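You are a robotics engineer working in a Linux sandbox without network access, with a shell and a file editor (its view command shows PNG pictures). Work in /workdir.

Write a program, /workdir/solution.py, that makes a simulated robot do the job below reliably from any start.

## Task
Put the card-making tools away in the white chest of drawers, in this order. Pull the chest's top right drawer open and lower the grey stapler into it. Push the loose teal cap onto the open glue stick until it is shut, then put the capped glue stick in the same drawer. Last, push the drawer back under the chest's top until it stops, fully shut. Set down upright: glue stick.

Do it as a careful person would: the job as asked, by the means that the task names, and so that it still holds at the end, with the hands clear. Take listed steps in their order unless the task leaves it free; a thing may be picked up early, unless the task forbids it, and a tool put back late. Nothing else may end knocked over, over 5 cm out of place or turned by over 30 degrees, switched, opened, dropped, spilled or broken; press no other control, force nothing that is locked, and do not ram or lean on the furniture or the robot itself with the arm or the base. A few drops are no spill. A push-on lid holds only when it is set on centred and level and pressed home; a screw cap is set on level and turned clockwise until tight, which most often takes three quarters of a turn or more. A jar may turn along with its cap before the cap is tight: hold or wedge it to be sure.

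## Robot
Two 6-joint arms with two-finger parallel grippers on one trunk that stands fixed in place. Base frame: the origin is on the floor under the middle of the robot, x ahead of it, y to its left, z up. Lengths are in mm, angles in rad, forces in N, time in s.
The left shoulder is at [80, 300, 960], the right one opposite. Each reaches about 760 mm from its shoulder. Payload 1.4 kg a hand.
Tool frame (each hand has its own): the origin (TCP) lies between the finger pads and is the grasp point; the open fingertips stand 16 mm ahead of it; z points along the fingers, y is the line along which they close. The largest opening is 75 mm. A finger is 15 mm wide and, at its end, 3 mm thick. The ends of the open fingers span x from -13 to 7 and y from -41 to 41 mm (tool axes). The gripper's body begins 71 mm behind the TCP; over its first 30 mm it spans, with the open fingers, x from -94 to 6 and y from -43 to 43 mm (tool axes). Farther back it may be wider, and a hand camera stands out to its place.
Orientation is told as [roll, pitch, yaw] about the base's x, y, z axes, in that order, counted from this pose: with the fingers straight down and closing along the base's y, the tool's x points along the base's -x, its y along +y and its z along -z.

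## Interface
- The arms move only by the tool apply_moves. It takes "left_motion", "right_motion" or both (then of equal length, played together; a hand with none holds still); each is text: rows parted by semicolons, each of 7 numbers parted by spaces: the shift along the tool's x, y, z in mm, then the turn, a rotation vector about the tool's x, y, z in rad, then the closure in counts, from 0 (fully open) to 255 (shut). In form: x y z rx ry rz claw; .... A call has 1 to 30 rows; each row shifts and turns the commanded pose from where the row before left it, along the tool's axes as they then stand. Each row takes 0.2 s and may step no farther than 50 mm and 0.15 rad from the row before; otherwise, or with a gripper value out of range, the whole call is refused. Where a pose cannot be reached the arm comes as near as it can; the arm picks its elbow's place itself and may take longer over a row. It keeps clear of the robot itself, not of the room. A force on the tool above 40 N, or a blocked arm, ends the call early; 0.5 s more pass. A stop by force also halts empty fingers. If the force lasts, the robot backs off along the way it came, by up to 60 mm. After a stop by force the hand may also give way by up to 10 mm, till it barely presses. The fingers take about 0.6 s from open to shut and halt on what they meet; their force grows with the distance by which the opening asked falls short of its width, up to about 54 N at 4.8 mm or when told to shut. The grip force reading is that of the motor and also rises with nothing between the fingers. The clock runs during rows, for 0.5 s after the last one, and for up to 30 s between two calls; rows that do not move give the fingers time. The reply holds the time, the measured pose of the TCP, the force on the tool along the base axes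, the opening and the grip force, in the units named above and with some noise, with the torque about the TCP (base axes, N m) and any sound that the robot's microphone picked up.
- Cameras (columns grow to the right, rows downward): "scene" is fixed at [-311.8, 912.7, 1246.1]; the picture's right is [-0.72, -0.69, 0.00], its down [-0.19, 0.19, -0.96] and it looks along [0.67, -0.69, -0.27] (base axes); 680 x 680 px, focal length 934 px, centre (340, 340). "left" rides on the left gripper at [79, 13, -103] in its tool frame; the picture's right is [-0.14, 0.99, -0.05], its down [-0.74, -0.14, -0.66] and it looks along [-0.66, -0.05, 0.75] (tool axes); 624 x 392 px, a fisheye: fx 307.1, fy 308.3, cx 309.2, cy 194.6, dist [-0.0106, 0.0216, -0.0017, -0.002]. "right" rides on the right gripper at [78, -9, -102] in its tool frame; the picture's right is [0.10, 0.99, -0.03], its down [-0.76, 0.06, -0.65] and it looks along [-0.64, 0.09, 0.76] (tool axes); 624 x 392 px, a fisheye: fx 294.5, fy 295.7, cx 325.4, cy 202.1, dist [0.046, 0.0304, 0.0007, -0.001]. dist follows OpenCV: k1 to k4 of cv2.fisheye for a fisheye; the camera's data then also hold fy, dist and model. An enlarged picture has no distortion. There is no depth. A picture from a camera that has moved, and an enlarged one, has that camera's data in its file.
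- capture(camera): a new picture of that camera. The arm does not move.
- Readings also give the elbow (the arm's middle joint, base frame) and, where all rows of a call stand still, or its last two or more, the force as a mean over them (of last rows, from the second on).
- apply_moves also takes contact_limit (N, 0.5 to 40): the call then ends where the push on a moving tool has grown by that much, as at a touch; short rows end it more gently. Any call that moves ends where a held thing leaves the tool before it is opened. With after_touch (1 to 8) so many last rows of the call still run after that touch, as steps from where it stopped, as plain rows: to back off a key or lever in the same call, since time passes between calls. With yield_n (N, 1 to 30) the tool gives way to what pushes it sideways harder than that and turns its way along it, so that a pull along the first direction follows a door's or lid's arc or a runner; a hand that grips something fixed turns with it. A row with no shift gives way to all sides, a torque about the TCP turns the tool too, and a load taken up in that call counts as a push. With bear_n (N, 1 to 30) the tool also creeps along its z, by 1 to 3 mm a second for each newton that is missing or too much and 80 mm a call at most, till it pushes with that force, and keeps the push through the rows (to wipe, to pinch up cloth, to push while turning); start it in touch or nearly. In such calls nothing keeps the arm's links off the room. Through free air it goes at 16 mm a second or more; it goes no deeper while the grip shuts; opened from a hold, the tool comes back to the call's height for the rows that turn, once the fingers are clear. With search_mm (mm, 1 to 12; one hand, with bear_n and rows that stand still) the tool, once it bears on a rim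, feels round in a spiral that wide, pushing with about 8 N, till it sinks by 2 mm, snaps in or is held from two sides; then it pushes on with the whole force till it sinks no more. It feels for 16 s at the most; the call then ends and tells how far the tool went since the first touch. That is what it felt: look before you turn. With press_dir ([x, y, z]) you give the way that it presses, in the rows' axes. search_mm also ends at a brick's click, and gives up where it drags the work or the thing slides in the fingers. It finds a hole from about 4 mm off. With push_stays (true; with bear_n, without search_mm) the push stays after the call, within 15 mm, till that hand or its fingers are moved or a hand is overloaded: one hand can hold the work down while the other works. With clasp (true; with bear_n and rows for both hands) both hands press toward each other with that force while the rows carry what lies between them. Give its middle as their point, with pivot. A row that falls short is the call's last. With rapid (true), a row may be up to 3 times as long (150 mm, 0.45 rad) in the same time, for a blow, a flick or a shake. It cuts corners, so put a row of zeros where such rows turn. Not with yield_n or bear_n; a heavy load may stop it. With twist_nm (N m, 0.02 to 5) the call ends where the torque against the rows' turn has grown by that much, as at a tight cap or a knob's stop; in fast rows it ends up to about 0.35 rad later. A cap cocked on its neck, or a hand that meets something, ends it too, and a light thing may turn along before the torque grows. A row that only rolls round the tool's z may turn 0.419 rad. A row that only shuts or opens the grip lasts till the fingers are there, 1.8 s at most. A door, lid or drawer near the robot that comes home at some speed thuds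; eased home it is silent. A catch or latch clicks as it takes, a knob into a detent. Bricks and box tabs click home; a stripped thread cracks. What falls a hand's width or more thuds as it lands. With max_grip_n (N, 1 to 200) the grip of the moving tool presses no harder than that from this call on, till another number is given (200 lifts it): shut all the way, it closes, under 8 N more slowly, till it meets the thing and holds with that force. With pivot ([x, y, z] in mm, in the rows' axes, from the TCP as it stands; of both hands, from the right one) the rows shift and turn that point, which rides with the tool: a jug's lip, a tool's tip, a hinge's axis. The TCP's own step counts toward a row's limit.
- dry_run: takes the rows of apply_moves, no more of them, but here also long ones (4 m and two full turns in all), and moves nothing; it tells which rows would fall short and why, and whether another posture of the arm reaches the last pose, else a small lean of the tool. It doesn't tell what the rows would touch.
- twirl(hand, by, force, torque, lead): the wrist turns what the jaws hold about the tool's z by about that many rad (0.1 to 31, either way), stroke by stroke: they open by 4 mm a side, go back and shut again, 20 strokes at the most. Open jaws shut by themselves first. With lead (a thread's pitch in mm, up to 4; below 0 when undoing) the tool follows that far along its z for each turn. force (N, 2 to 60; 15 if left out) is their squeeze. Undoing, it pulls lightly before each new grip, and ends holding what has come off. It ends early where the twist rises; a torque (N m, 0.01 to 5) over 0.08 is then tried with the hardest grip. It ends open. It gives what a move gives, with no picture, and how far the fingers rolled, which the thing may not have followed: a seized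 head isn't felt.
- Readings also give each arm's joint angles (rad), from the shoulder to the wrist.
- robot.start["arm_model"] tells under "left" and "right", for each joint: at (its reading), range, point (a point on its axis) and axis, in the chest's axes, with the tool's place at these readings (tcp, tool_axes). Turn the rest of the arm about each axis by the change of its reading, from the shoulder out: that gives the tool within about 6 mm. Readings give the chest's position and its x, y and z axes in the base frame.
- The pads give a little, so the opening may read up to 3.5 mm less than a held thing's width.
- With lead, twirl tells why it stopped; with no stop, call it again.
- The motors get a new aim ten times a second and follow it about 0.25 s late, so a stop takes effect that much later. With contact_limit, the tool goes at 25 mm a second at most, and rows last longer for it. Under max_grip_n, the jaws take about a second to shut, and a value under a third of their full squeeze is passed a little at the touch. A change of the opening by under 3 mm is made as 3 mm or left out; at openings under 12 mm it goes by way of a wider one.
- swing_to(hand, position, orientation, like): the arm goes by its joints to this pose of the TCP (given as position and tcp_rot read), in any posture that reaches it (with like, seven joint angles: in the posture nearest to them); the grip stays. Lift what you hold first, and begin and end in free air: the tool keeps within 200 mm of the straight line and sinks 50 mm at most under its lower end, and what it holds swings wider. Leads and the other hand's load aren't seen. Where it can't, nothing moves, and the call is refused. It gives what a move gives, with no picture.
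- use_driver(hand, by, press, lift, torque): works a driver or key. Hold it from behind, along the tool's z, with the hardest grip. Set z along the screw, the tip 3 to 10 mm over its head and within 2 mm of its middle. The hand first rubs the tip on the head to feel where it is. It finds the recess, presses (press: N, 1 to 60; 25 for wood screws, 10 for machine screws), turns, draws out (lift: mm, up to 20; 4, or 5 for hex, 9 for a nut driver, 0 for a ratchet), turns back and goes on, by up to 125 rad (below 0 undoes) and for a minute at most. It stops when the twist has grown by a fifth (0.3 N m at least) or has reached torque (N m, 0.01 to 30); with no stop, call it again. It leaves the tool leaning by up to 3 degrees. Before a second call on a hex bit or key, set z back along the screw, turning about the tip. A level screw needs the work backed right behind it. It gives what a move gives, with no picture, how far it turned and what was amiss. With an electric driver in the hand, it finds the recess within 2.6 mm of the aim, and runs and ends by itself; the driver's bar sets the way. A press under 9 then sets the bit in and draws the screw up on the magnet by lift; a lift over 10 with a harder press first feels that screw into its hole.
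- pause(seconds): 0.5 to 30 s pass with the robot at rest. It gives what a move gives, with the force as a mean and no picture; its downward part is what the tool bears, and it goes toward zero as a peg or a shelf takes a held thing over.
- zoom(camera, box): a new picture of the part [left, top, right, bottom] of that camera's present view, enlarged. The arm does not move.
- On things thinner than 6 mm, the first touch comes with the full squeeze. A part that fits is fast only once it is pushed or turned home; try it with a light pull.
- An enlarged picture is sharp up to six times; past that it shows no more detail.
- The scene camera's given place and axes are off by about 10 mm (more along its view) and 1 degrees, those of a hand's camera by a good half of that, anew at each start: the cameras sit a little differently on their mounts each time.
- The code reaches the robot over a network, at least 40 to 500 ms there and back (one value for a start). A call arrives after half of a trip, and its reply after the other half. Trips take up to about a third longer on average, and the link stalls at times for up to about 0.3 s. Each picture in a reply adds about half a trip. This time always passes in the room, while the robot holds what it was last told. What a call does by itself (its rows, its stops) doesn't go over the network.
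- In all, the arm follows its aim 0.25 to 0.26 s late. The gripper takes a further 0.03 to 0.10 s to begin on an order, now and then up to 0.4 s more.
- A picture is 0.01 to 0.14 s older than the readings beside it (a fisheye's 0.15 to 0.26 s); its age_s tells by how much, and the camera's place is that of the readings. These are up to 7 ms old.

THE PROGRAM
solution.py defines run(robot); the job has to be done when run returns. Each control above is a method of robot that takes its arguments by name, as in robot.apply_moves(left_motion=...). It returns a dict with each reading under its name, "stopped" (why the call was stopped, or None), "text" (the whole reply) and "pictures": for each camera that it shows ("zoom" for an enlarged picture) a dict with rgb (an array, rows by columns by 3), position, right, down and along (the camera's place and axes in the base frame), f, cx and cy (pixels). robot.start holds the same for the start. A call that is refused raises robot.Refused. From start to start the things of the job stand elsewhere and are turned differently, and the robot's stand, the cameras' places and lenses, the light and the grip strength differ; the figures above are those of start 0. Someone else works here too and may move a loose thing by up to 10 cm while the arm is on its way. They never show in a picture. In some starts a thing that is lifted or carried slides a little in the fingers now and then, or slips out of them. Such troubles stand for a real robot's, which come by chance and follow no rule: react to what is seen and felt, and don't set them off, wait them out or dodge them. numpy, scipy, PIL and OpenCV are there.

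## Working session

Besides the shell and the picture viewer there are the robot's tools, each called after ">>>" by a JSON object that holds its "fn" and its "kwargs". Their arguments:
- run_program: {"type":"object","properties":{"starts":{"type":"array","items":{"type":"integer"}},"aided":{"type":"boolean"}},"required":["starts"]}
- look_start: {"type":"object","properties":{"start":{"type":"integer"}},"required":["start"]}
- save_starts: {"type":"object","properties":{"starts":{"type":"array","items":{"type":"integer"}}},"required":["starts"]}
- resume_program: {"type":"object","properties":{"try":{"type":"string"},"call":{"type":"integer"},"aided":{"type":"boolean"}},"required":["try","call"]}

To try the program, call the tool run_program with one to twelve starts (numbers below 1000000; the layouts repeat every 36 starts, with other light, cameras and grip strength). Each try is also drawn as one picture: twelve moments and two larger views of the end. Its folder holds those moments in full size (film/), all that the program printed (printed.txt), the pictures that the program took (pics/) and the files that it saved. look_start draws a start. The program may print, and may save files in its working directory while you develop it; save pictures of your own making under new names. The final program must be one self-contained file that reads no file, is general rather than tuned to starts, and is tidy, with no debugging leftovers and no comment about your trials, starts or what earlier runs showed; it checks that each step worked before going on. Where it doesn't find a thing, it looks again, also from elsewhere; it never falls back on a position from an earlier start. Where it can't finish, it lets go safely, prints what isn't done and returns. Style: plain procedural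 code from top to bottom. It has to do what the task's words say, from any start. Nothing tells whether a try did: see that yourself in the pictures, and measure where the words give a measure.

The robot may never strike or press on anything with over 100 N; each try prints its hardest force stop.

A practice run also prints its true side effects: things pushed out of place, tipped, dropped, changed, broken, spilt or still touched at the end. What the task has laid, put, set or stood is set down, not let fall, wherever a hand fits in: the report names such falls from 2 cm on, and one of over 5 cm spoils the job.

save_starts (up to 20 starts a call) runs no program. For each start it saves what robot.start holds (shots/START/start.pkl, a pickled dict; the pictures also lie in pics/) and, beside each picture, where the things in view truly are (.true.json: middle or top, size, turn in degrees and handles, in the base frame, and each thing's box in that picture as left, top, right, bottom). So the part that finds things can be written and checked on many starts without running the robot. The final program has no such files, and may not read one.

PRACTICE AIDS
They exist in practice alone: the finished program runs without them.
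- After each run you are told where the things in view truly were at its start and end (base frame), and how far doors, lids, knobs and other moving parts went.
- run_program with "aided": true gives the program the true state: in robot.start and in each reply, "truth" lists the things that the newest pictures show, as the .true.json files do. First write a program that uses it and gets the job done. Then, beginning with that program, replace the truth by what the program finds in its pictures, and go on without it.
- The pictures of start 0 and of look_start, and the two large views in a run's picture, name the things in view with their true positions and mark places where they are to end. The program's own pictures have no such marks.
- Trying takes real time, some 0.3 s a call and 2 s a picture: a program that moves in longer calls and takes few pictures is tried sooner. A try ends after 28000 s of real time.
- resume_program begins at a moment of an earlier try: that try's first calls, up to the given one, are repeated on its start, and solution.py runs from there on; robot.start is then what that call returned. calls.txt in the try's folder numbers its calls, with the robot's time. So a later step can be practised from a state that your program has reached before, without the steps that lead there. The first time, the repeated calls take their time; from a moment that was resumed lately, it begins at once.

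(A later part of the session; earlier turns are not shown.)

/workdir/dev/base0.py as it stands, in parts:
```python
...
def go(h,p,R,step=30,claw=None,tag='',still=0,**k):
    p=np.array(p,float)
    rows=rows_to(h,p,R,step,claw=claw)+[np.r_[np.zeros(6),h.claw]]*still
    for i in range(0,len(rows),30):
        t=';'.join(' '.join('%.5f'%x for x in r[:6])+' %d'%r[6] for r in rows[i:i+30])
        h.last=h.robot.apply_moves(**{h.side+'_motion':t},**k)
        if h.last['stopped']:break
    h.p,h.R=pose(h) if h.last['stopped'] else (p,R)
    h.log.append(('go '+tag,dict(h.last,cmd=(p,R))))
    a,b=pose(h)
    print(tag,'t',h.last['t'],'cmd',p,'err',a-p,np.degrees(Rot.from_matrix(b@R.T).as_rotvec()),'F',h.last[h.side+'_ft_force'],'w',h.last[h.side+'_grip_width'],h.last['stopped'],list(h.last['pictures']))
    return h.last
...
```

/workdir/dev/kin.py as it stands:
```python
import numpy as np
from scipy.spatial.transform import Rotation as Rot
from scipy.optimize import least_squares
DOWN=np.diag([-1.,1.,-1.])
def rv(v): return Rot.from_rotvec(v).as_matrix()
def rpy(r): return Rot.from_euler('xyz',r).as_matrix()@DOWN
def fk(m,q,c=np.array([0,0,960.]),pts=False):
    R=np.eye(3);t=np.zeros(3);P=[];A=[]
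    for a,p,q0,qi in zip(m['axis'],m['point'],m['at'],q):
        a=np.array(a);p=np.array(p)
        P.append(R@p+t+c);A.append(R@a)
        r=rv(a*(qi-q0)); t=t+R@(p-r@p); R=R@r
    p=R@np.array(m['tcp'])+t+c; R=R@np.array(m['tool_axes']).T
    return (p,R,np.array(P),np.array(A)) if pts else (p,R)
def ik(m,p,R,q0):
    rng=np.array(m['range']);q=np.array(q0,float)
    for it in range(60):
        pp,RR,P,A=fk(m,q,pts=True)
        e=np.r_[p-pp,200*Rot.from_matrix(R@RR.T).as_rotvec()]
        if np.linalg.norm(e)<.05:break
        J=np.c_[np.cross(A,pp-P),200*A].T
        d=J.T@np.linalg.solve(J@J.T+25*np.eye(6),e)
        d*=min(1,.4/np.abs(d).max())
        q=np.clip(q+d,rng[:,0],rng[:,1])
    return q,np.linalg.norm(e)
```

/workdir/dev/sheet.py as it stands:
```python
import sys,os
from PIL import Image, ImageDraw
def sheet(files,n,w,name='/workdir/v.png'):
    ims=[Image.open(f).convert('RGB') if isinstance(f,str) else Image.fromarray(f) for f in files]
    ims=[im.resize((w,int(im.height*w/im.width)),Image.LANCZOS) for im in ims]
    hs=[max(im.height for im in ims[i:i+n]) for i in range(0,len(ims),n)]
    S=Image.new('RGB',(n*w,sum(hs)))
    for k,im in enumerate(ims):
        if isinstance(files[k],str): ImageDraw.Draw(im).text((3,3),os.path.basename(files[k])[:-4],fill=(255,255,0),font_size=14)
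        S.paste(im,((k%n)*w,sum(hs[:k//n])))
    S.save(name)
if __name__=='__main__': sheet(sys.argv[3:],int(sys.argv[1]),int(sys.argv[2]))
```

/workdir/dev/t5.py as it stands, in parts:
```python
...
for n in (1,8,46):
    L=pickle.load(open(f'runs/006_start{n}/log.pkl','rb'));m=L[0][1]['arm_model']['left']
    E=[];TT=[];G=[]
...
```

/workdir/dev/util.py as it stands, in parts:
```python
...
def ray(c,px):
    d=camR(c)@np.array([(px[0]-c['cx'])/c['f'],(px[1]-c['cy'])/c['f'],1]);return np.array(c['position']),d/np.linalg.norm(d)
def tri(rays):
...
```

```bash
mkdir -p /workdir/src; cd /workdir; cat > src/a_core.py <<'E'
from types import SimpleNamespace

import cv2
import numpy as np
from scipy import ndimage
from scipy.optimize import least_squares
from scipy.spatial.transform import Rotation

UP = np.array([0.0, 0.0, 1.0])
DOWN = np.diag([-1.0, 1.0, -1.0])  # the tool's axes with the fingers straight down
JOINTS = [0, 1, 3, 4, 5, 6]  # the readings that belong to real joints


class Failed(Exception):
    """A step of the job could not be done."""


# ---------------------------------------------------------------- kinematics

def turn(vector):
    return Rotation.from_rotvec(vector).as_matrix()


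def turn_of(matrix):
    return Rotation.from_matrix(matrix).as_rotvec()


def unit(v):
    return v / np.linalg.norm(v, axis=-1, keepdims=True)


def attitude(heading, tilt, spin=0.0, lean=0.0):
    """Tool axes: fingers tilted from straight down toward the heading, leant aside, then spun."""
    heading, tilt, spin, lean = np.broadcast_arrays(heading, tilt, spin, lean)
    outer = Rotation.from_euler('ZXY', np.stack([heading, lean, -tilt], -1)).as_matrix()
    return outer @ DOWN @ turn(spin[..., None] * UP)


def new_arm(robot, side):
    """All that is known of one arm: its model, its last readings and what it was last told."""
    start = robot.start
    model = start['arm_model'][side]
    trunk, origin = np.array(start['chest axes']), np.array(start['chest position'])
    arm = SimpleNamespace(
        robot=robot, side=side, reply=start, claw=0,
        at=np.array(model['at'])[JOINTS], limits=np.array(model['range'])[JOINTS].T,
        points=np.array(model['point'])[JOINTS] @ trunk + origin,
        axes=unit(np.array(model['axis'])[JOINTS] @ trunk),
        tcp=np.array(model['tcp']) @ trunk + origin,
        tool=turn(turn_of((np.array(model['tool_axes']) @ trunk).T)),
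        offsets=np.zeros(6), sag=np.zeros(6))
    arm.told = arm.at.copy()
    picture = start['pictures'][side]
    arm.stated_mount = (arm.tool.T @ (picture['position'] - arm.tcp), arm.tool.T @ camera_axes(picture))
    arm.mount = arm.stated_mount
    return arm


def camera_axes(picture):
    return turn(turn_of(np.c_[picture['right'], picture['down'], picture['along']]))


def forward(arm, joints):
    """TCP, tool axes, joint points and joint axes for joint angles (any leading shape)."""
    joints = np.asarray(joints, float)
    angles = joints.reshape(-1, 6) - arm.at
    rot, shift = np.tile(np.eye(3), (len(angles), 1, 1)), np.zeros((len(angles), 3))
    points, axes = [], []
    for point, axis, angle in zip(arm.points, arm.axes, angles.T):
        points.append(rot @ point + shift)
        axes.append(rot @ axis)
        rot = rot @ turn(angle[:, None] * axis)
        shift = points[-1] - rot @ point
    parts = rot @ arm.tcp + shift, rot @ arm.tool, np.stack(points, 1), np.stack(axes, 1)
    return [part.reshape(joints.shape[:-1] + part.shape[1:]) for part in parts]


def inverse(arm, places, tools):
    """Joint angles for poses (any leading shape) and the angle left to the nearest limit (-1: no way)."""
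    shape = np.broadcast_shapes(np.shape(places)[:-1], np.shape(tools)[:-2])
    places = np.broadcast_to(places, shape + (3,)).reshape(-1, 3)
    tools = np.broadcast_to(tools, shape + (3, 3)).reshape(-1, 3, 3)
    joints = np.tile([0.0, 0.5, 1.4, 0.5, np.pi / 2, 0.0], (len(places), 1))
    wrist = places + tools @ WRIST - arm.points[0]
    joints[:, 0] = np.arctan2(wrist[:, 1], wrist[:, 0]) * arm.axes[0, 2]
    busy = np.arange(len(places))
    for _ in range(25):
        tcp, tool, points, axes = forward(arm, joints[busy])
        miss = np.c_[places[busy] - tcp, 200 * turn_of(tools[busy] @ tool.swapaxes(1, 2))]
        rates = np.concatenate([np.cross(axes, tcp[:, None] - points), 200 * axes], 2)
        step = np.linalg.solve(rates @ rates.swapaxes(1, 2) + 9 * np.eye(6), rates @ miss[..., None])[..., 0]
        step /= np.maximum(1, np.abs(step).max(1, keepdims=True) / 0.5)
        joints[busy] = np.clip(joints[busy] + step, *arm.limits)
        busy = busy[np.linalg.norm(miss, axis=1) > 0.02]
        if not len(busy):
            break
    spare = np.minimum(joints - arm.limits[0], arm.limits[1] - joints).min(1)
    spare = np.minimum(spare, joints[:, 2] - ELBOW_STRAIGHT)
    spare[busy] = -1
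    return joints.reshape(shape + (6,)), spare.reshape(shape)


WRIST = np.array([-44.0, 0.0, -166.0])  # where the last two joint axes meet, in tool axes
ELBOW_STRAIGHT = 0.35


def reading(arm, name):
    return np.array(arm.reply[f'{arm.side}_{name}'])


def joints_now(arm):
    """The joints' true angles: as read, plus the calibrated offsets."""
    tool = Rotation.from_euler('xyz', reading(arm, 'tcp_rot')).as_matrix() @ DOWN
    return inverse(arm, reading(arm, 'position'), tool)[0] + arm.offsets


def pose_now(arm):
    return forward(arm, joints_now(arm))[:2]


# ---------------------------------------------------------------- motion

def send(arm, aims, **options):
    """Play motor aims, one a row. Returns why the arm stopped early, or None."""
    aims = np.clip(aims, arm.limits[0] + 0.005, arm.limits[1] - 0.005)
    for first in range(0, len(aims), 30):
        part = np.vstack([arm.told, aims[first:first + 30]])
        places, tools = forward(arm, part)[:2]
        back = tools[:-1].swapaxes(1, 2)
        rows = np.c_[(back @ np.diff(places, axis=0)[..., None])[..., 0], turn_of(back @ tools[1:])]
        text = '; '.join(' '.join(f'{v:.5f}' for v in row) + f' {arm.claw}' for row in rows)
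        arm.reply = arm.robot.apply_moves(**{f'{arm.side}_motion': text}, **options)
        arm.told = part[-1]
        if arm.reply['stopped']:
            arm.told = joints_now(arm) - arm.offsets
            return arm.reply['stopped']
    return None


def between(arm, start, end, step=30.0):
    """Joint angles from start to end, close enough together to be rows."""
    places, tools = forward(arm, np.linspace(start, end, 11))[:2]
    far = np.linalg.norm(np.diff(places, axis=0), axis=1).max() / step
    wide = np.linalg.norm(turn_of(tools[:-1].swapaxes(1, 2) @ tools[1:]), axis=1).max() / (step / 250)
    return np.linspace(start, end, int(10 * max(far, wide)) + 2)[1:]
E
cat > dev/e3.py <<'E'
import pickle
def run(robot):
    tr={t['name']:t for t in robot.start['truth']}
    g=np.array(tr['glue stick']['centre']);side='left' if g[1]>0 else 'right'
    arm=new_arm(robot,side);log=[('start',robot.start)]
    b=arm.points[0]*[1,1,0];a0=np.arctan2(*(g-b)[1::-1])
    p,R=pose_now(arm);az=np.arctan2(*(p-b)[1::-1])
    s=np.linspace(0,1,8)[1:,None]
    q,sp=inverse(arm,p+s*UP*max(0,1010-p[2]),turn(s*.35*np.array([np.sin(az),-np.cos(az),0]))@R)
    print(sp.min(),send(arm,q))
    pos=lambda a,r,z:b+[r*np.cos(a),r*np.sin(a),z]
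    for da,r,z,dh,tilt,spin,lean in SURVEY:
        q,sp=inverse(arm,pos(a0+da,r,z),attitude(a0+da+dh,tilt,spin,lean))
        st=send(arm,np.vstack([between(arm,arm.told,q),q,q]))
        if st or sp<0:print(st,sp)
        log.append(('go',dict(arm.reply,told=arm.told)))
        log.append(('v',robot.capture(camera=side)))
    pickle.dump(log,open('log.pkl','wb'))
SURVEY=[(.25,300,1040,0,.25,0,0),(.1,330,1120,0,.5,.3,0),(0,260,1010,0,.1,-.35,.2),(-.15,350,1050,0,.35,-.7,-.15),
(-.3,280,1080,0,.3,0,-.35),(-.4,240,1020,0,.2,.6,0),(-.5,350,1080,0,.4,.5,.35),(-.65,300,1010,0,.1,0,.3),(-.8,280,1110,0,.45,-.4,.1),(-.9,340,1020,0,.3,-.6,0),(-1.05,300,1030,0,.15,0,0),(-1.1,360,1070,0,.4,-.2,.4)]
E
cat > dev/t6.py <<'E'
from util import *
exec(open('src/a_core.py').read());exec(open('dev/e3.py').read())
arm=new_arm(SimpleNamespace(start=start(1)),'left');b=arm.points[0]*[1,1,0]
for da,r,z,dh,tilt,spin,lean in SURVEY:
    q,sp=inverse(arm,b+[r*np.cos(da),r*np.sin(da),z],attitude(da+dh,tilt,spin,lean))
    p,R,P,A=forward(arm,q);c=p+R@arm.mount[0];d=R@arm.mount[1]@unit(np.array([0,-.25,1]));x=c+d*(838-c[2])/d[2]-b
    print(q,sp.round(2),'wrist r',np.hypot(*(P[3]-b)[:2]).round(),P[3][2].round(),np.hypot(*(P[4]-b)[:2]).round(),'looks at az',np.arctan2(x[1],x[0]).round(2),np.hypot(*x[:2]).round())
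E
python3 dev/t6.py
```

```text
[-0.25  0.07  1.5   1.32  1.57  0.  ] 0.21 wrist r 283.0 1284.0 340.0 looks at az 0.16 391.0
[-0.05  0.05  1.23  1.36  1.59 -0.26] 0.18 wrist r 252.0 1351.0 322.0 looks at az -0.03 571.0
[0.07 0.03 1.67 1.36 1.78 0.4 ] 0.18 wrist r 279.0 1253.0 325.0 looks at az 0.05 307.0
[-0.01  0.15  1.41  1.25  1.38  0.6 ] 0.29 wrist r 305.0 1282.0 366.0 looks at az -0.21 495.0
[ 0.09  0.02  1.43  1.45  1.18 -0.11] 0.08 wrist r 262.0 1313.0 318.0 looks at az -0.6 461.0
[ 0.5  -0.15  1.8   1.3   1.59 -0.5 ] 0.24 wrist r 229.0 1263.0 283.0 looks at az -0.54 283.0
[ 0.74  0.18  1.31  1.32  1.98 -0.41] 0.22 wrist r 306.0 1301.0 367.0 looks at az -0.45 482.0
[0.8  0.21 1.49 1.39 1.88 0.13] 0.15 wrist r 327.0 1246.0 370.0 looks at az -0.58 338.0
[ 0.8  -0.11  1.41  1.38  1.66  0.36] 0.15 wrist r 212.0 1345.0 280.0 looks at az -0.77 523.0
[0.82 0.13 1.52 1.19 1.55 0.53] 0.35 wrist r 305.0 1260.0 364.0 looks at az -0.92 443.0
[1.05 0.16 1.44 1.39 1.57 0.  ] 0.14 wrist r 308.0 1274.0 358.0 looks at az -1.14 360.0
[1.27 0.21 1.28 1.29 2.   0.21] 0.24 wrist r 314.0 1299.0 377.0 looks at az -0.98 543.0
```

```bash
cd /workdir; python3 - <<'E'
s=open('dev/e3.py').read()
s=s[:s.index('SURVEY=')]+'''SURVEY=[(.2,270,1040,0,.25,0,0),(.1,320,1120,0,.5,.3,0),(0,230,1010,0,.15,-.35,.2),(-.1,310,1050,0,.35,-.7,-.15),
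(-.2,270,1070,0,.3,0,-.35),(-.3,220,1020,0,.25,.6,0),(-.4,310,1080,0,.4,.5,.35),(-.55,260,1010,0,.15,0,.3),(-.7,280,1110,0,.45,-.4,.1),(-.8,300,1020,0,.3,-.6,0),(-.9,270,1030,0,.2,0,0),(-.9,310,1070,0,.4,-.2,.4)]
'''
s=s.replace("    pickle.dump(log","""    if g[0] in (333,641):
      q,sp=inverse(arm,pos(a0-.7,430,980),attitude(a0-.7,.6))
      send(arm,np.vstack([between(arm,arm.told,q),q,q]))
      for d in [0,0,0,5,10,15,20,25,30,35,40,40,40,35,30,25,20,15,10,5,0,-5,-10,-15,-20,-20,-20]:
        send(arm,np.array([q+d/1000]*2));log.append(('step',dict(arm.reply,told=arm.told)))
      for d in [0,0,2,4,2,0,-2,-4,-4,10,0]:
        send(arm,np.array([q+d/1000+np.array([14,24,24,14,14,14])/1000*a*(-1)**k for k,a in enumerate(np.linspace(1,0,11)) for _ in (0,1)]));log.append(('dith',dict(arm.reply,told=arm.told)))
    pickle.dump(log""")
open('dev/e3.py','w').write(s)
E
python3 dev/t6.py | cut -c38-; cat src/a_core.py dev/e3.py > solution.py
```

```text
 0.22 wrist r 253.0 1284.0 310.0 looks at az 0.11 361.0
 0.18 wrist r 242.0 1351.0 312.0 looks at az -0.04 561.0
 0.22 wrist r 237.0 1253.0 286.0 looks at az 0.05 287.0
 0.3 wrist r 266.0 1282.0 327.0 looks at az -0.16 455.0
 0.12 wrist r 252.0 1303.0 308.0 looks at az -0.5 441.0
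 0.27 wrist r 197.0 1262.0 254.0 looks at az -0.45 274.0
 0.22 wrist r 268.0 1301.0 329.0 looks at az -0.35 442.0
wrist r 276.0 1247.0 323.0 looks at az -0.47 308.0
 0.15 wrist r 212.0 1345.0 280.0 looks at az -0.67 523.0
 0.36 wrist r 265.0 1260.0 324.0 looks at az -0.82 403.0
 0.21 wrist r 265.0 1274.0 319.0 looks at az -0.99 342.0
wrist r 266.0 1299.0 328.0 looks at az -0.77 494.0
```

>>> {"fn": "run_program", "kwargs": {"starts": [1,2,5,8,9,13,20,22,25,26,46,15], "aided": true}}

```text
start 1: the program ran to its end; ended at 131 s after 64 calls; force stops 0; side effects: none; picture: runs/007_start1/film.png
truly, at the start (base frame, mm): top right craft chest drawer middle [657.0, 298.0, 710.0], slid to 0.0 (shut 0.0, open 333.0); stapler middle [445.0, 478.0, 848.0], turned -115.0 degrees; glue stick middle [333.0, 534.0, 880.0], turned -63.0 degrees; stapler arm middle [444.0, 477.0, 873.0], turned to -0.0 degrees (shut 0.0, open 9.0); glue stick cap middle [267.0, 521.0, 851.0], turned -17.0 degrees; top left craft chest drawer middle [390.0, 536.0, 710.0], slid to 0.0 (shut 0.0, open 333.0); dish cloth middle [687.0, 329.0, 833.0], its own corners [[466.0, 307.0, 833.0], [702.0, 116.0, 834.0], [898.0, 348.0, 833.0], [663.0, 539.0, 835.0]], 100% lying open; hole punch lever middle [581.0, 573.0, 886.0], turned to -0.0 degrees (shut 0.0, open 16.0); hole punch middle [580.0, 583.0, 850.0], turned 6.0 degrees; second left craft chest drawer middle [390.0, 536.0, 536.0], slid to 0.0 (shut 0.0, open 333.0); second right craft chest drawer middle [657.0, 298.0, 536.0], slid to 0.0 (shut 0.0, open 333.0)
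truly, at the end (base frame, mm): top right craft chest drawer middle [657.0, 298.0, 710.0], slid to 0.0 (shut 0.0, open 333.0); stapler middle [445.0, 478.0, 848.0], turned -115.0 degrees; glue stick middle [333.0, 534.0, 880.0], turned -63.0 degrees; stapler arm middle [444.0, 477.0, 873.0], turned to -0.0 degrees (shut 0.0, open 9.0); dish cloth middle [687.0, 329.0, 833.0], its own corners [[466.0, 307.0, 833.0], [702.0, 116.0, 834.0], [898.0, 348.0, 833.0], [663.0, 539.0, 835.0]], 100% lying open; hole punch lever middle [581.0, 573.0, 886.0], turned to -0.0 degrees (shut 0.0, open 16.0); hole punch middle [580.0, 583.0, 850.0], turned 6.0 degrees; glue stick cap middle [267.0, 521.0, 851.0], turned -17.0 degrees; top left craft chest drawer middle [390.0, 536.0, 710.0], slid to 0.0 (shut 0.0, open 333.0)
truly, parts that move: top right craft chest drawer slides from 0 (shut) to 333 (open) mm: 0 at the start, 0 to 0 on the way, 0 at the end; stapler arm turns from 0 (shut) to 9 (open) degrees: -0 at the start, -0 to -0 on the way, -0 at the end; top left craft chest drawer slides from 0 (shut) to 333 (open) mm: 0 at the start, 0 to 0 on the way, 0 at the end; hole punch lever turns from 0 (shut) to 16 (open) degrees: -0 at the start, -0 to -0 on the way, -0 at the end; second left craft chest drawer slides from 0 (shut) to 333 (open) mm: 0 at the start, 0 to 0 on the way, 0 at the end; second right craft chest drawer slides from 0 (shut) to 333 (open) mm: 0 at the start, 0 to 0 on the way, 0 at the end; dye pump slides from 0 (shut) to 13 (open) mm: -0 at the start, -0 to -0 on the way, -0 at the end; left wall cupboard door turns from 0 (shut) to 108 (open) degrees: 0 at the start, 0 to 0 on the way, 0 at the end
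0.4469188918953919 None

start 2: the program ran to its end; ended at 30 s after 25 calls; force stops 0; side effects: none; picture: runs/007_start2/film.png
truly, at the start (base frame, mm): top right craft chest drawer middle [657.0, 341.0, 716.0], slid to 0.0 (shut 0.0, open 333.0); stapler middle [427.0, 504.0, 854.0], turned -114.0 degrees; glue stick middle [268.0, 591.0, 881.0], turned 137.0 degrees; dye pump middle [89.0, 700.0, 933.0], slid to -0.0 (shut 0.0, open 13.0); walnut dye bottle middle [98.0, 710.0, 839.0], turned -41.0 degrees; glue stick cap middle [240.0, 535.0, 855.0], turned -89.0 degrees; tea jug middle [180.0, 819.0, 828.0], turned 92.0 degrees; card blank middle [-56.0, 630.0, 779.0], its own corners [[-129.0, 629.0, 779.0], [-30.0, 561.0, 779.0], [18.0, 631.0, 779.0], [-81.0, 699.0, 779.0]], 100% lying open; teaspoon middle [39.0, 870.0, 786.0], turned -36.0 degrees; top left craft chest drawer middle [376.0, 563.0, 716.0], slid to 0.0 (shut 0.0, open 333.0); wooden tray middle [-22.0, 794.0, 790.0], turned -41.0 degrees; stapler arm middle [426.0, 503.0, 880.0], turned to -0.0 degrees (shut 0.0, open 9.0); paper offcut middle [-38.0, 508.0, 779.0], its own corners [[-71.0, 456.0, 779.0], [13.0, 542.0, 779.0], [-5.0, 559.0, 779.0], [-89.0, 473.0, 779.0]], 100% lying open; mug middle [276.0, 931.0, 826.0], turned -49.0 degrees; dyeing tin middle [126.0, 1009.0, 798.0], turned -30.0 degrees; art brush middle [-35.0, 979.0, 783.0], turned -38.0 degrees
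truly, at the end (base frame, mm): top right craft chest drawer middle [657.0, 341.0, 716.0], slid to 0.0 (shut 0.0, open 333.0); stapler middle [427.0, 504.0, 854.0], turned -114.0 degrees; glue stick middle [268.0, 591.0, 881.0], turned 137.0 degrees; stapler arm middle [426.0, 503.0, 880.0], turned to -0.0 degrees (shut 0.0, open 9.0); glue stick cap middle [240.0, 535.0, 855.0], turned -89.0 degrees; dish cloth middle [686.0, 373.0, 839.0], its own corners [[466.0, 338.0, 840.0], [712.0, 161.0, 840.0], [894.0, 404.0, 839.0], [649.0, 581.0, 841.0]], 100% lying open; hole punch lever middle [595.0, 607.0, 894.0], turned to -0.0 degrees (shut 0.0, open 16.0); top left craft chest drawer middle [376.0, 563.0, 716.0], slid to 0.0 (shut 0.0, open 333.0)
truly, parts that move: top right craft chest drawer slides from 0 (shut) to 333 (open) mm: 0 at the start, 0 to 0 on the way, 0 at the end; dye pump slides from 0 (shut) to 13 (open) mm: -0 at the start, -0 to -0 on the way, -0 at the end; top left craft chest drawer slides from 0 (shut) to 333 (open) mm: 0 at the start, 0 to 0 on the way, 0 at the end; stapler arm turns from 0 (shut) to 9 (open) degrees: -0 at the start, -0 to -0 on the way, -0 at the end; hole punch lever turns from 0 (shut) to 16 (open) degrees: -0 at the start, -0 to -0 on the way, -0 at the end; left wall cupboard door turns from 0 (shut) to 108 (open) degrees: 0 at the start, 0 to 0 on the way, 0 at the end
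0.5080994586001957 None

start 5: the program ran to its end; ended at 134 s after 64 calls; force stops 0; side effects: none; picture: runs/007_start5/film.png
truly, at the start (base frame, mm): top right craft chest drawer middle [325.0, -913.0, 720.0], slid to 0.0 (shut 0.0, open 333.0); stapler middle [542.0, -655.0, 859.0], turned 143.0 degrees; glue stick middle [641.0, -522.0, 886.0], turned 23.0 degrees; paper offcut middle [650.0, -276.0, 783.0], its own corners [[607.0, -232.0, 783.0], [671.0, -334.0, 783.0], [692.0, -320.0, 783.0], [629.0, -219.0, 783.0]], 100% lying open; glue stick cap middle [616.0, -566.0, 860.0], turned -140.0 degrees; tea bag pocket middle [717.0, -192.0, 783.0], its own corners [[669.0, -172.0, 783.0], [707.0, -243.0, 783.0], [765.0, -211.0, 783.0], [727.0, -141.0, 783.0]], 100% lying open; stapler arm middle [541.0, -655.0, 884.0], turned to -0.0 degrees (shut 0.0, open 9.0); card blank middle [773.0, -288.0, 783.0], its own corners [[789.0, -216.0, 783.0], [700.0, -296.0, 783.0], [757.0, -359.0, 783.0], [846.0, -279.0, 783.0]], 100% lying open; dye pump middle [798.0, -459.0, 937.0], slid to -0.0 (shut 0.0, open 13.0); tea bag pocket middle [797.0, -123.0, 783.0], its own corners [[797.0, -71.0, 783.0], [746.0, -133.0, 783.0], [796.0, -175.0, 783.0], [848.0, -113.0, 783.0]], 100% lying open; walnut dye bottle middle [810.0, -466.0, 844.0], turned -118.0 degrees
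truly, at the end (base frame, mm): top right craft chest drawer middle [325.0, -913.0, 720.0], slid to 0.0 (shut 0.0, open 333.0); stapler middle [542.0, -655.0, 859.0], turned 143.0 degrees; glue stick middle [641.0, -522.0, 886.0], turned 23.0 degrees; stapler arm middle [541.0, -655.0, 884.0], turned to -0.0 degrees (shut 0.0, open 9.0); dish cloth middle [350.0, -948.0, 843.0], its own corners [[367.0, -727.0, 844.0], [137.0, -924.0, 844.0], [331.0, -1158.0, 844.0], [560.0, -961.0, 845.0]], 100% lying open; glue stick cap middle [616.0, -566.0, 860.0], turned -140.0 degrees; hole punch lever middle [598.0, -915.0, 897.0], turned to -0.0 degrees (shut 0.0, open 16.0); top left craft chest drawer middle [606.0, -692.0, 720.0], slid to 0.0 (shut 0.0, open 333.0); hole punch middle [604.0, -922.0, 861.0], turned -142.0 degrees
truly, parts that move: top right craft chest drawer slides from 0 (shut) to 333 (open) mm: 0 at the start, 0 to 0 on the way, 0 at the end; stapler arm turns from 0 (shut) to 9 (open) degrees: -0 at the start, -0 to -0 on the way, -0 at the end; dye pump slides from 0 (shut) to 13 (open) mm: -0 at the start, -0 to -0 on the way, -0 at the end; hole punch lever turns from 0 (shut) to 16 (open) degrees: -0 at the start, -0 to -0 on the way, -0 at the end; top left craft chest drawer slides from 0 (shut) to 333 (open) mm: 0 at the start, 0 to 0 on the way, 0 at the end
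0.44144733821320936 None

start 8: the program ran to its end; ended at 30 s after 25 calls; force stops 0; side effects: none; picture: runs/007_start8/film.png
truly, at the start (base frame, mm): top right craft chest drawer middle [698.0, 304.0, 714.0], slid to 0.0 (shut 0.0, open 333.0); stapler middle [480.0, 424.0, 853.0], turned -102.0 degrees; glue stick middle [274.0, 534.0, 883.0], turned 150.0 degrees; stapler arm middle [480.0, 423.0, 878.0], turned to -0.0 degrees (shut 0.0, open 9.0); glue stick cap middle [324.0, 542.0, 855.0], turned -58.0 degrees; top left craft chest drawer middle [448.0, 560.0, 714.0], slid to 0.0 (shut 0.0, open 333.0); dish cloth middle [730.0, 333.0, 838.0], its own corners [[508.0, 326.0, 838.0], [730.0, 119.0, 839.0], [941.0, 338.0, 838.0], [720.0, 544.0, 839.0]], 100% lying open; hole punch lever middle [670.0, 576.0, 893.0], turned to -0.0 degrees (shut 0.0, open 16.0); hole punch middle [677.0, 583.0, 855.0], turned -46.0 degrees; second left craft chest drawer middle [447.0, 560.0, 541.0], slid to 0.0 (shut 0.0, open 333.0)
truly, at the end (base frame, mm): top right craft chest drawer middle [698.0, 304.0, 714.0], slid to 0.0 (shut 0.0, open 333.0); stapler middle [480.0, 424.0, 853.0], turned -102.0 degrees; glue stick middle [274.0, 534.0, 883.0], turned 150.0 degrees; stapler arm middle [480.0, 423.0, 878.0], turned to -0.0 degrees (shut 0.0, open 9.0); glue stick cap middle [324.0, 542.0, 855.0], turned -58.0 degrees; dish cloth middle [730.0, 333.0, 838.0], its own corners [[508.0, 326.0, 838.0], [730.0, 119.0, 839.0], [941.0, 338.0, 838.0], [720.0, 544.0, 839.0]], 100% lying open
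truly, parts that move: top right craft chest drawer slides from 0 (shut) to 333 (open) mm: 0 at the start, 0 to 0 on the way, 0 at the end; stapler arm turns from 0 (shut) to 9 (open) degrees: -0 at the start, -0 to -0 on the way, -0 at the end; top left craft chest drawer slides from 0 (shut) to 333 (open) mm: 0 at the start, 0 to 0 on the way, 0 at the end; hole punch lever turns from 0 (shut) to 16 (open) degrees: -0 at the start, -0 to -0 on the way, -0 at the end; second left craft chest drawer slides from 0 (shut) to 333 (open) mm: 0 at the start, 0 to 0 on the way, 0 at the end; dye pump slides from 0 (shut) to 13 (open) mm: -0 at the start, -0 to -0 on the way, -0 at the end
0.44950007322466834 None

start 9: the program ran to its end; ended at 29 s after 25 calls; force stops 0; side effects: none; picture: runs/007_start9/film.png
truly, at the start (base frame, mm): top right craft chest drawer middle [746.0, 416.0, 724.0], slid to 0.0 (shut 0.0, open 333.0); stapler middle [500.0, 557.0, 863.0], turned 61.0 degrees; glue stick middle [416.0, 740.0, 890.0], turned 147.0 degrees; paper offcut middle [78.0, 672.0, 787.0], its own corners [[39.0, 625.0, 787.0], [133.0, 699.0, 787.0], [117.0, 719.0, 787.0], [23.0, 644.0, 787.0]], 100% lying open; glue stick cap middle [353.0, 667.0, 863.0], turned -40.0 degrees; dye pump middle [240.0, 831.0, 941.0], slid to -0.0 (shut 0.0, open 13.0); card blank middle [76.0, 795.0, 787.0], its own corners [[3.0, 804.0, 787.0], [92.0, 724.0, 787.0], [149.0, 787.0, 787.0], [59.0, 867.0, 787.0]], 100% lying open; walnut dye bottle middle [246.0, 843.0, 848.0], turned -27.0 degrees; tea bag pocket middle [-13.0, 729.0, 787.0], its own corners [[-28.0, 679.0, 787.0], [38.0, 725.0, 787.0], [1.0, 779.0, 787.0], [-65.0, 734.0, 787.0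]], 100% lying open; tea bag pocket middle [-19.0, 864.0, 787.0], its own corners [[-69.0, 876.0, 787.0], [-22.0, 812.0, 787.0], [32.0, 851.0, 787.0], [-16.0, 915.0, 787.0]], 100% lying open; tea jug middle [311.0, 940.0, 837.0], turned 74.0 degrees; tea bag pocket middle [-90.0, 801.0, 787.0], its own corners [[-142.0, 796.0, 787.0], [-75.0, 751.0, 787.0], [-39.0, 806.0, 787.0], [-105.0, 851.0, 787.0]], 100% lying open; stapler arm middle [501.0, 558.0, 888.0], turned to -0.0 degrees (shut 0.0, open 9.0); wooden tray middle [131.0, 954.0, 798.0], turned -49.0 degrees; paper offcut middle [15.0, 925.0, 787.0], its own corners [[-15.0, 933.0, 787.0], [35.0, 900.0, 787.0], [46.0, 916.0, 787.0], [-4.0, 950.0, 787.0]], 100% lying open; top left craft chest drawer middle [496.0, 673.0, 724.0], slid to 0.0 (shut 0.0, open 333.0)
truly, at the end (base frame, mm): top right craft chest drawer middle [746.0, 416.0, 724.0], slid to 0.0 (shut 0.0, open 333.0); stapler middle [500.0, 557.0, 863.0], turned 61.0 degrees; glue stick middle [416.0, 740.0, 890.0], turned 147.0 degrees; stapler arm middle [501.0, 558.0, 888.0], turned to -0.0 degrees (shut 0.0, open 9.0); glue stick cap middle [353.0, 667.0, 863.0], turned -40.0 degrees
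truly, parts that move: top right craft chest drawer slides from 0 (shut) to 333 (open) mm: 0 at the start, 0 to 0 on the way, 0 at the end; dye pump slides from 0 (shut) to 13 (open) mm: -0 at the start, -0 to -0 on the way, -0 at the end; stapler arm turns from 0 (shut) to 9 (open) degrees: -0 at the start, -0 to -0 on the way, -0 at the end; top left craft chest drawer slides from 0 (shut) to 333 (open) mm: 0 at the start, 0 to 0 on the way, 0 at the end
0.4587588169967385 None

start 13: the program ran to its end; ended at 38 s after 25 calls; force stops 0; side effects: none; picture: runs/007_start13/film.png
truly, at the start (base frame, mm): top right craft chest drawer middle [712.0, 178.0, 714.0], slid to 0.0 (shut 0.0, open 333.0); stapler middle [511.0, 302.0, 852.0], turned 51.0 degrees; glue stick middle [294.0, 471.0, 884.0], turned -111.0 degrees; stapler arm middle [512.0, 303.0, 877.0], turned to -0.0 degrees (shut 0.0, open 9.0); glue stick cap middle [353.0, 465.0, 855.0], turned -61.0 degrees; top left craft chest drawer middle [487.0, 456.0, 714.0], slid to 0.0 (shut 0.0, open 333.0); hole punch lever middle [673.0, 480.0, 891.0], turned to -0.0 degrees (shut 0.0, open 16.0); hole punch middle [681.0, 486.0, 854.0], turned -57.0 degrees; dish cloth middle [747.0, 203.0, 837.0], its own corners [[525.0, 218.0, 837.0], [726.0, -9.0, 838.0], [957.0, 188.0, 837.0], [757.0, 414.0, 839.0]], 100% lying open; second left craft chest drawer middle [487.0, 456.0, 541.0], slid to 0.0 (shut 0.0, open 333.0)
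truly, at the end (base frame, mm): top right craft chest drawer middle [712.0, 178.0, 714.0], slid to 0.0 (shut 0.0, open 333.0); stapler middle [511.0, 302.0, 852.0], turned 51.0 degrees; glue stick middle [294.0, 471.0, 884.0], turned -111.0 degrees; stapler arm middle [512.0, 303.0, 877.0], turned to -0.0 degrees (shut 0.0, open 9.0); glue stick cap middle [353.0, 465.0, 855.0], turned -61.0 degrees
truly, parts that move: top right craft chest drawer slides from 0 (shut) to 333 (open) mm: 0 at the start, 0 to 0 on the way, 0 at the end; stapler arm turns from 0 (shut) to 9 (open) degrees: -0 at the start, -0 to -0 on the way, -0 at the end; top left craft chest drawer slides from 0 (shut) to 333 (open) mm: 0 at the start, 0 to 0 on the way, 0 at the end; hole punch lever turns from 0 (shut) to 16 (open) degrees: -0 at the start, -0 to -0 on the way, -0 at the end; second left craft chest drawer slides from 0 (shut) to 333 (open) mm: 0 at the start, 0 to 0 on the way, 0 at the end; dye pump slides from 0 (shut) to 13 (open) mm: -0 at the start, -0 to -0 on the way, -0 at the end
0.43072869599924557 None

start 20: the program ran to its end; ended at 34 s after 25 calls; force stops 0; side effects: none; picture: runs/007_start20/film.png
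truly, at the start (base frame, mm): top right craft chest drawer middle [386.0, -863.0, 722.0], slid to 0.0 (shut 0.0, open 333.0); stapler middle [543.0, -617.0, 860.0], turned 52.0 degrees; glue stick middle [671.0, -526.0, 891.0], turned -10.0 degrees; dish cloth middle [417.0, -892.0, 845.0], its own corners [[393.0, -672.0, 845.0], [203.0, -908.0, 846.0], [437.0, -1102.0, 845.0], [626.0, -866.0, 847.0]], 100% lying open; tea bag pocket middle [704.0, 1.0, 784.0], its own corners [[695.0, 52.0, 784.0], [656.0, -18.0, 784.0], [714.0, -50.0, 784.0], [753.0, 19.0, 784.0]], 100% lying open
truly, at the end (base frame, mm): top right craft chest drawer middle [386.0, -863.0, 722.0], slid to 0.0 (shut 0.0, open 333.0); stapler middle [543.0, -617.0, 860.0], turned 52.0 degrees; glue stick middle [671.0, -526.0, 891.0], turned -10.0 degrees; tea bag pocket middle [704.0, 1.0, 784.0], its own corners [[695.0, 52.0, 784.0], [656.0, -18.0, 784.0], [714.0, -50.0, 784.0], [753.0, 19.0, 784.0]], 100% lying open; stapler arm middle [544.0, -616.0, 885.0], turned to -0.0 degrees (shut 0.0, open 9.0)
truly, parts that move: top right craft chest drawer slides from 0 (shut) to 333 (open) mm: 0 at the start, 0 to 0 on the way, 0 at the end; stapler arm turns from 0 (shut) to 9 (open) degrees: -0 at the start, -0 to -0 on the way, -0 at the end; dye pump slides from 0 (shut) to 13 (open) mm: -0 at the start, -0 to -0 on the way, -0 at the end
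0.48652164072816295 None

start 22: the program ran to its end; ended at 35 s after 25 calls; force stops 0; side effects: none; picture: runs/007_start22/film.png
truly, at the start (base frame, mm): top right craft chest drawer middle [648.0, 276.0, 711.0], slid to 0.0 (shut 0.0, open 333.0); stapler middle [380.0, 396.0, 850.0], turned -18.0 degrees; glue stick middle [453.0, 485.0, 876.0], turned 109.0 degrees; stapler arm middle [381.0, 396.0, 875.0], turned to -0.0 degrees (shut 0.0, open 9.0); glue stick cap middle [250.0, 515.0, 850.0], turned -55.0 degrees; top left craft chest drawer middle [394.0, 527.0, 711.0], slid to 0.0 (shut 0.0, open 333.0); dish cloth middle [680.0, 305.0, 834.0], its own corners [[458.0, 294.0, 835.0], [682.0, 91.0, 835.0], [891.0, 313.0, 834.0], [666.0, 515.0, 836.0]], 100% lying open; hole punch lever middle [615.0, 547.0, 890.0], turned to -0.0 degrees (shut 0.0, open 16.0); hole punch middle [623.0, 554.0, 852.0], turned -45.0 degrees; second left craft chest drawer middle [394.0, 527.0, 538.0], slid to 0.0 (shut 0.0, open 333.0); second right craft chest drawer middle [648.0, 276.0, 538.0], slid to 0.0 (shut 0.0, open 333.0)
truly, at the end (base frame, mm): top right craft chest drawer middle [648.0, 276.0, 711.0], slid to 0.0 (shut 0.0, open 333.0); stapler middle [380.0, 396.0, 850.0], turned -18.0 degrees; glue stick middle [453.0, 485.0, 876.0], turned 109.0 degrees; stapler arm middle [381.0, 396.0, 875.0], turned to -0.0 degrees (shut 0.0, open 9.0); glue stick cap middle [250.0, 515.0, 850.0], turned -55.0 degrees; dish cloth middle [680.0, 305.0, 834.0], its own corners [[458.0, 294.0, 835.0], [682.0, 91.0, 835.0], [891.0, 313.0, 834.0], [666.0, 515.0, 836.0]], 100% lying open
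truly, parts that move: top right craft chest drawer slides from 0 (shut) to 333 (open) mm: 0 at the start, 0 to 0 on the way, 0 at the end; stapler arm turns from 0 (shut) to 9 (open) degrees: -0 at the start, -0 to -0 on the way, -0 at the end; top left craft chest drawer slides from 0 (shut) to 333 (open) mm: 0 at the start, 0 to 0 on the way, 0 at the end; hole punch lever turns from 0 (shut) to 16 (open) degrees: -0 at the start, -0 to -0 on the way, -0 at the end; second left craft chest drawer slides from 0 (shut) to 333 (open) mm: 0 at the start, 0 to 0 on the way, 0 at the end; second right craft chest drawer slides from 0 (shut) to 333 (open) mm: 0 at the start, 0 to 0 on the way, 0 at the end; dye pump slides from 0 (shut) to 13 (open) mm: -0 at the start, -0 to -0 on the way, -0 at the end; left wall cupboard door turns from 0 (shut) to 108 (open) degrees: 0 at the start, 0 to 0 on the way, 0 at the end
0.45024417437283515 None

start 25: the program ran to its end; ended at 35 s after 25 calls; force stops 0; side effects: none; picture: runs/007_start25/film.png
truly, at the start (base frame, mm): top right craft chest drawer middle [440.0, 840.0, 722.0], slid to 0.0 (shut 0.0, open 333.0); stapler middle [179.0, 756.0, 860.0], turned -52.0 degrees; glue stick middle [37.0, 764.0, 887.0], turned 123.0 degrees; stapler arm middle [180.0, 755.0, 885.0], turned to -0.0 degrees (shut 0.0, open 9.0); glue stick cap middle [-10.0, 770.0, 861.0], turned 37.0 degrees; top left craft chest drawer middle [82.0, 853.0, 722.0], slid to 0.0 (shut 0.0, open 333.0); dish cloth middle [444.0, 883.0, 845.0], its own corners [[287.0, 725.0, 845.0], [590.0, 727.0, 846.0], [594.0, 1031.0, 845.0], [291.0, 1029.0, 847.0]], 100% lying open; second left craft chest drawer middle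 [82.0, 853.0, 549.0], slid to 0.0 (shut 0.0, open 333.0); hole punch middle [215.0, 1042.0, 862.0], turned 2.0 degrees; paper offcut middle [-220.0, 564.0, 785.0], its own corners [[-216.0, 503.0, 785.0], [-199.0, 622.0, 785.0], [-224.0, 625.0, 785.0], [-241.0, 507.0, 785.0]], 100% lying open
truly, at the end (base frame, mm): top right craft chest drawer middle [440.0, 840.0, 722.0], slid to 0.0 (shut 0.0, open 333.0); stapler middle [179.0, 756.0, 860.0], turned -52.0 degrees; glue stick middle [37.0, 764.0, 887.0], turned 123.0 degrees; stapler arm middle [180.0, 755.0, 885.0], turned to -0.0 degrees (shut 0.0, open 9.0); glue stick cap middle [-10.0, 770.0, 861.0], turned 37.0 degrees
truly, parts that move: top right craft chest drawer slides from 0 (shut) to 333 (open) mm: 0 at the start, 0 to 0 on the way, 0 at the end; stapler arm turns from 0 (shut) to 9 (open) degrees: -0 at the start, -0 to -0 on the way, -0 at the end; top left craft chest drawer slides from 0 (shut) to 333 (open) mm: 0 at the start, 0 to 0 on the way, 0 at the end; second left craft chest drawer slides from 0 (shut) to 333 (open) mm: 0 at the start, 0 to 0 on the way, 0 at the end; dye pump slides from 0 (shut) to 13 (open) mm: -0 at the start, -0 to -0 on the way, -0 at the end
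0.48420930359991443 None

start 26: the program ran to its end; ended at 40 s after 25 calls; force stops 0; side effects: none; picture: runs/007_start26/film.png
truly, at the start (base frame, mm): top right craft chest drawer middle [300.0, -934.0, 726.0], slid to 0.0 (shut 0.0, open 333.0); stapler middle [282.0, -765.0, 864.0], turned 40.0 degrees; glue stick middle [571.0, -687.0, 896.0], turned 86.0 degrees; paper offcut middle [605.0, -287.0, 789.0], its own corners [[561.0, -244.0, 789.0], [628.0, -344.0, 789.0], [649.0, -330.0, 789.0], [582.0, -230.0, 789.0]], 100% lying open; tea bag pocket middle [670.0, -201.0, 789.0], its own corners [[621.0, -182.0, 789.0], [661.0, -252.0, 789.0], [718.0, -219.0, 789.0], [678.0, -149.0, 789.0]], 100% lying open; glue stick cap middle [570.0, -576.0, 867.0], turned -131.0 degrees; card blank middle [729.0, -295.0, 789.0], its own corners [[743.0, -222.0, 789.0], [656.0, -306.0, 789.0], [715.0, -367.0, 789.0], [802.0, -284.0, 789.0]], 100% lying open; tea bag pocket middle [747.0, -129.0, 789.0], its own corners [[746.0, -77.0, 789.0], [696.0, -140.0, 789.0], [748.0, -181.0, 789.0], [798.0, -118.0, 789.0]], 100% lying open; dye pump middle [764.0, -467.0, 943.0], slid to -0.0 (shut 0.0, open 13.0); walnut dye bottle middle [775.0, -474.0, 849.0], turned -124.0 degrees; tea bag pocket middle [804.0, -205.0, 789.0], its own corners [[821.0, -156.0, 789.0], [753.0, -199.0, 789.0], [788.0, -255.0, 789.0], [856.0, -212.0, 789.0]], 100% lying open
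truly, at the end (base frame, mm): top right craft chest drawer middle [300.0, -934.0, 726.0], slid to 0.0 (shut 0.0, open 333.0); stapler middle [282.0, -765.0, 864.0], turned 40.0 degrees; glue stick middle [571.0, -687.0, 896.0], turned 86.0 degrees; stapler arm middle [283.0, -764.0, 890.0], turned to -0.0 degrees (shut 0.0, open 9.0)
truly, parts that move: top right craft chest drawer slides from 0 (shut) to 333 (open) mm: 0 at the start, 0 to 0 on the way, 0 at the end; dye pump slides from 0 (shut) to 13 (open) mm: -0 at the start, -0 to -0 on the way, -0 at the end; stapler arm turns from 0 (shut) to 9 (open) degrees: -0 at the start, -0 to -0 on the way, -0 at the end
0.44131551259136037 None

start 46: the program ran to its end; ended at 28 s after 25 calls; force stops 0; side effects: none; picture: runs/007_start46/film.png
truly, at the start (base frame, mm): top right craft chest drawer middle [664.0, 262.0, 710.0], slid to 0.0 (shut 0.0, open 333.0); stapler middle [441.0, 423.0, 848.0], turned -10.0 degrees; glue stick middle [362.0, 523.0, 874.0], turned 125.0 degrees; stapler arm middle [442.0, 423.0, 873.0], turned to -0.0 degrees (shut 0.0, open 9.0); glue stick cap middle [274.0, 513.0, 849.0], turned -62.0 degrees; top left craft chest drawer middle [416.0, 520.0, 710.0], slid to 0.0 (shut 0.0, open 333.0); dish cloth middle [696.0, 290.0, 833.0], its own corners [[474.0, 286.0, 833.0], [693.0, 77.0, 834.0], [907.0, 293.0, 833.0], [688.0, 501.0, 835.0]], 100% lying open; hole punch lever middle [639.0, 534.0, 887.0], turned to -0.0 degrees (shut 0.0, open 16.0); hole punch middle [646.0, 541.0, 850.0], turned -46.0 degrees; second left craft chest drawer middle [416.0, 520.0, 537.0], slid to 0.0 (shut 0.0, open 333.0); second right craft chest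 drawer middle [664.0, 262.0, 537.0], slid to 0.0 (shut 0.0, open 333.0)
truly, at the end (base frame, mm): top right craft chest drawer middle [664.0, 262.0, 710.0], slid to 0.0 (shut 0.0, open 333.0); stapler middle [441.0, 423.0, 848.0], turned -10.0 degrees; glue stick middle [362.0, 523.0, 874.0], turned 125.0 degrees; stapler arm middle [442.0, 423.0, 873.0], turned to -0.0 degrees (shut 0.0, open 9.0); glue stick cap middle [274.0, 513.0, 849.0], turned -62.0 degrees; dish cloth middle [696.0, 290.0, 833.0], its own corners [[474.0, 286.0, 833.0], [693.0, 77.0, 834.0], [907.0, 293.0, 833.0], [688.0, 501.0, 835.0]], 100% lying open
truly, parts that move: top right craft chest drawer slides from 0 (shut) to 333 (open) mm: 0 at the start, 0 to 0 on the way, 0 at the end; stapler arm turns from 0 (shut) to 9 (open) degrees: -0 at the start, -0 to -0 on the way, -0 at the end; top left craft chest drawer slides from 0 (shut) to 333 (open) mm: 0 at the start, 0 to 0 on the way, 0 at the end; hole punch lever turns from 0 (shut) to 16 (open) degrees: -0 at the start, -0 to -0 on the way, -0 at the end; second left craft chest drawer slides from 0 (shut) to 333 (open) mm: 0 at the start, 0 to 0 on the way, 0 at the end; second right craft chest drawer slides from 0 (shut) to 333 (open) mm: 0 at the start, 0 to 0 on the way, 0 at the end; dye pump slides from 0 (shut) to 13 (open) mm: -0 at the start, -0 to -0 on the way, -0 at the end; left wall cupboard door turns from 0 (shut) to 108 (open) degrees: 0 at the start, 0 to 0 on the way, 0 at the end
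0.4519072520479983 None

start 15: the program ran to its end; ended at 33 s after 25 calls; force stops 0; side effects: none; picture: runs/007_start15/film.png
truly, at the start (base frame, mm): top right craft chest drawer middle [442.0, -842.0, 722.0], slid to 0.0 (shut 0.0, open 333.0); stapler middle [590.0, -607.0, 860.0], turned -159.0 degrees; glue stick middle [659.0, -522.0, 889.0], turned 113.0 degrees; dish cloth middle [473.0, -872.0, 845.0], its own corners [[448.0, -651.0, 845.0], [260.0, -888.0, 846.0], [494.0, -1082.0, 845.0], [682.0, -845.0, 847.0]], 100% lying open; stapler arm middle [588.0, -607.0, 885.0], turned to -0.0 degrees (shut 0.0, open 9.0)
truly, at the end (base frame, mm): top right craft chest drawer middle [442.0, -842.0, 722.0], slid to 0.0 (shut 0.0, open 333.0); stapler middle [590.0, -607.0, 860.0], turned -159.0 degrees; glue stick middle [659.0, -522.0, 889.0], turned 113.0 degrees
truly, parts that move: top right craft chest drawer slides from 0 (shut) to 333 (open) mm: 0 at the start, 0 to 0 on the way, 0 at the end; stapler arm turns from 0 (shut) to 9 (open) degrees: -0 at the start, -0 to -0 on the way, -0 at the end
0.47718641569096043 None
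```

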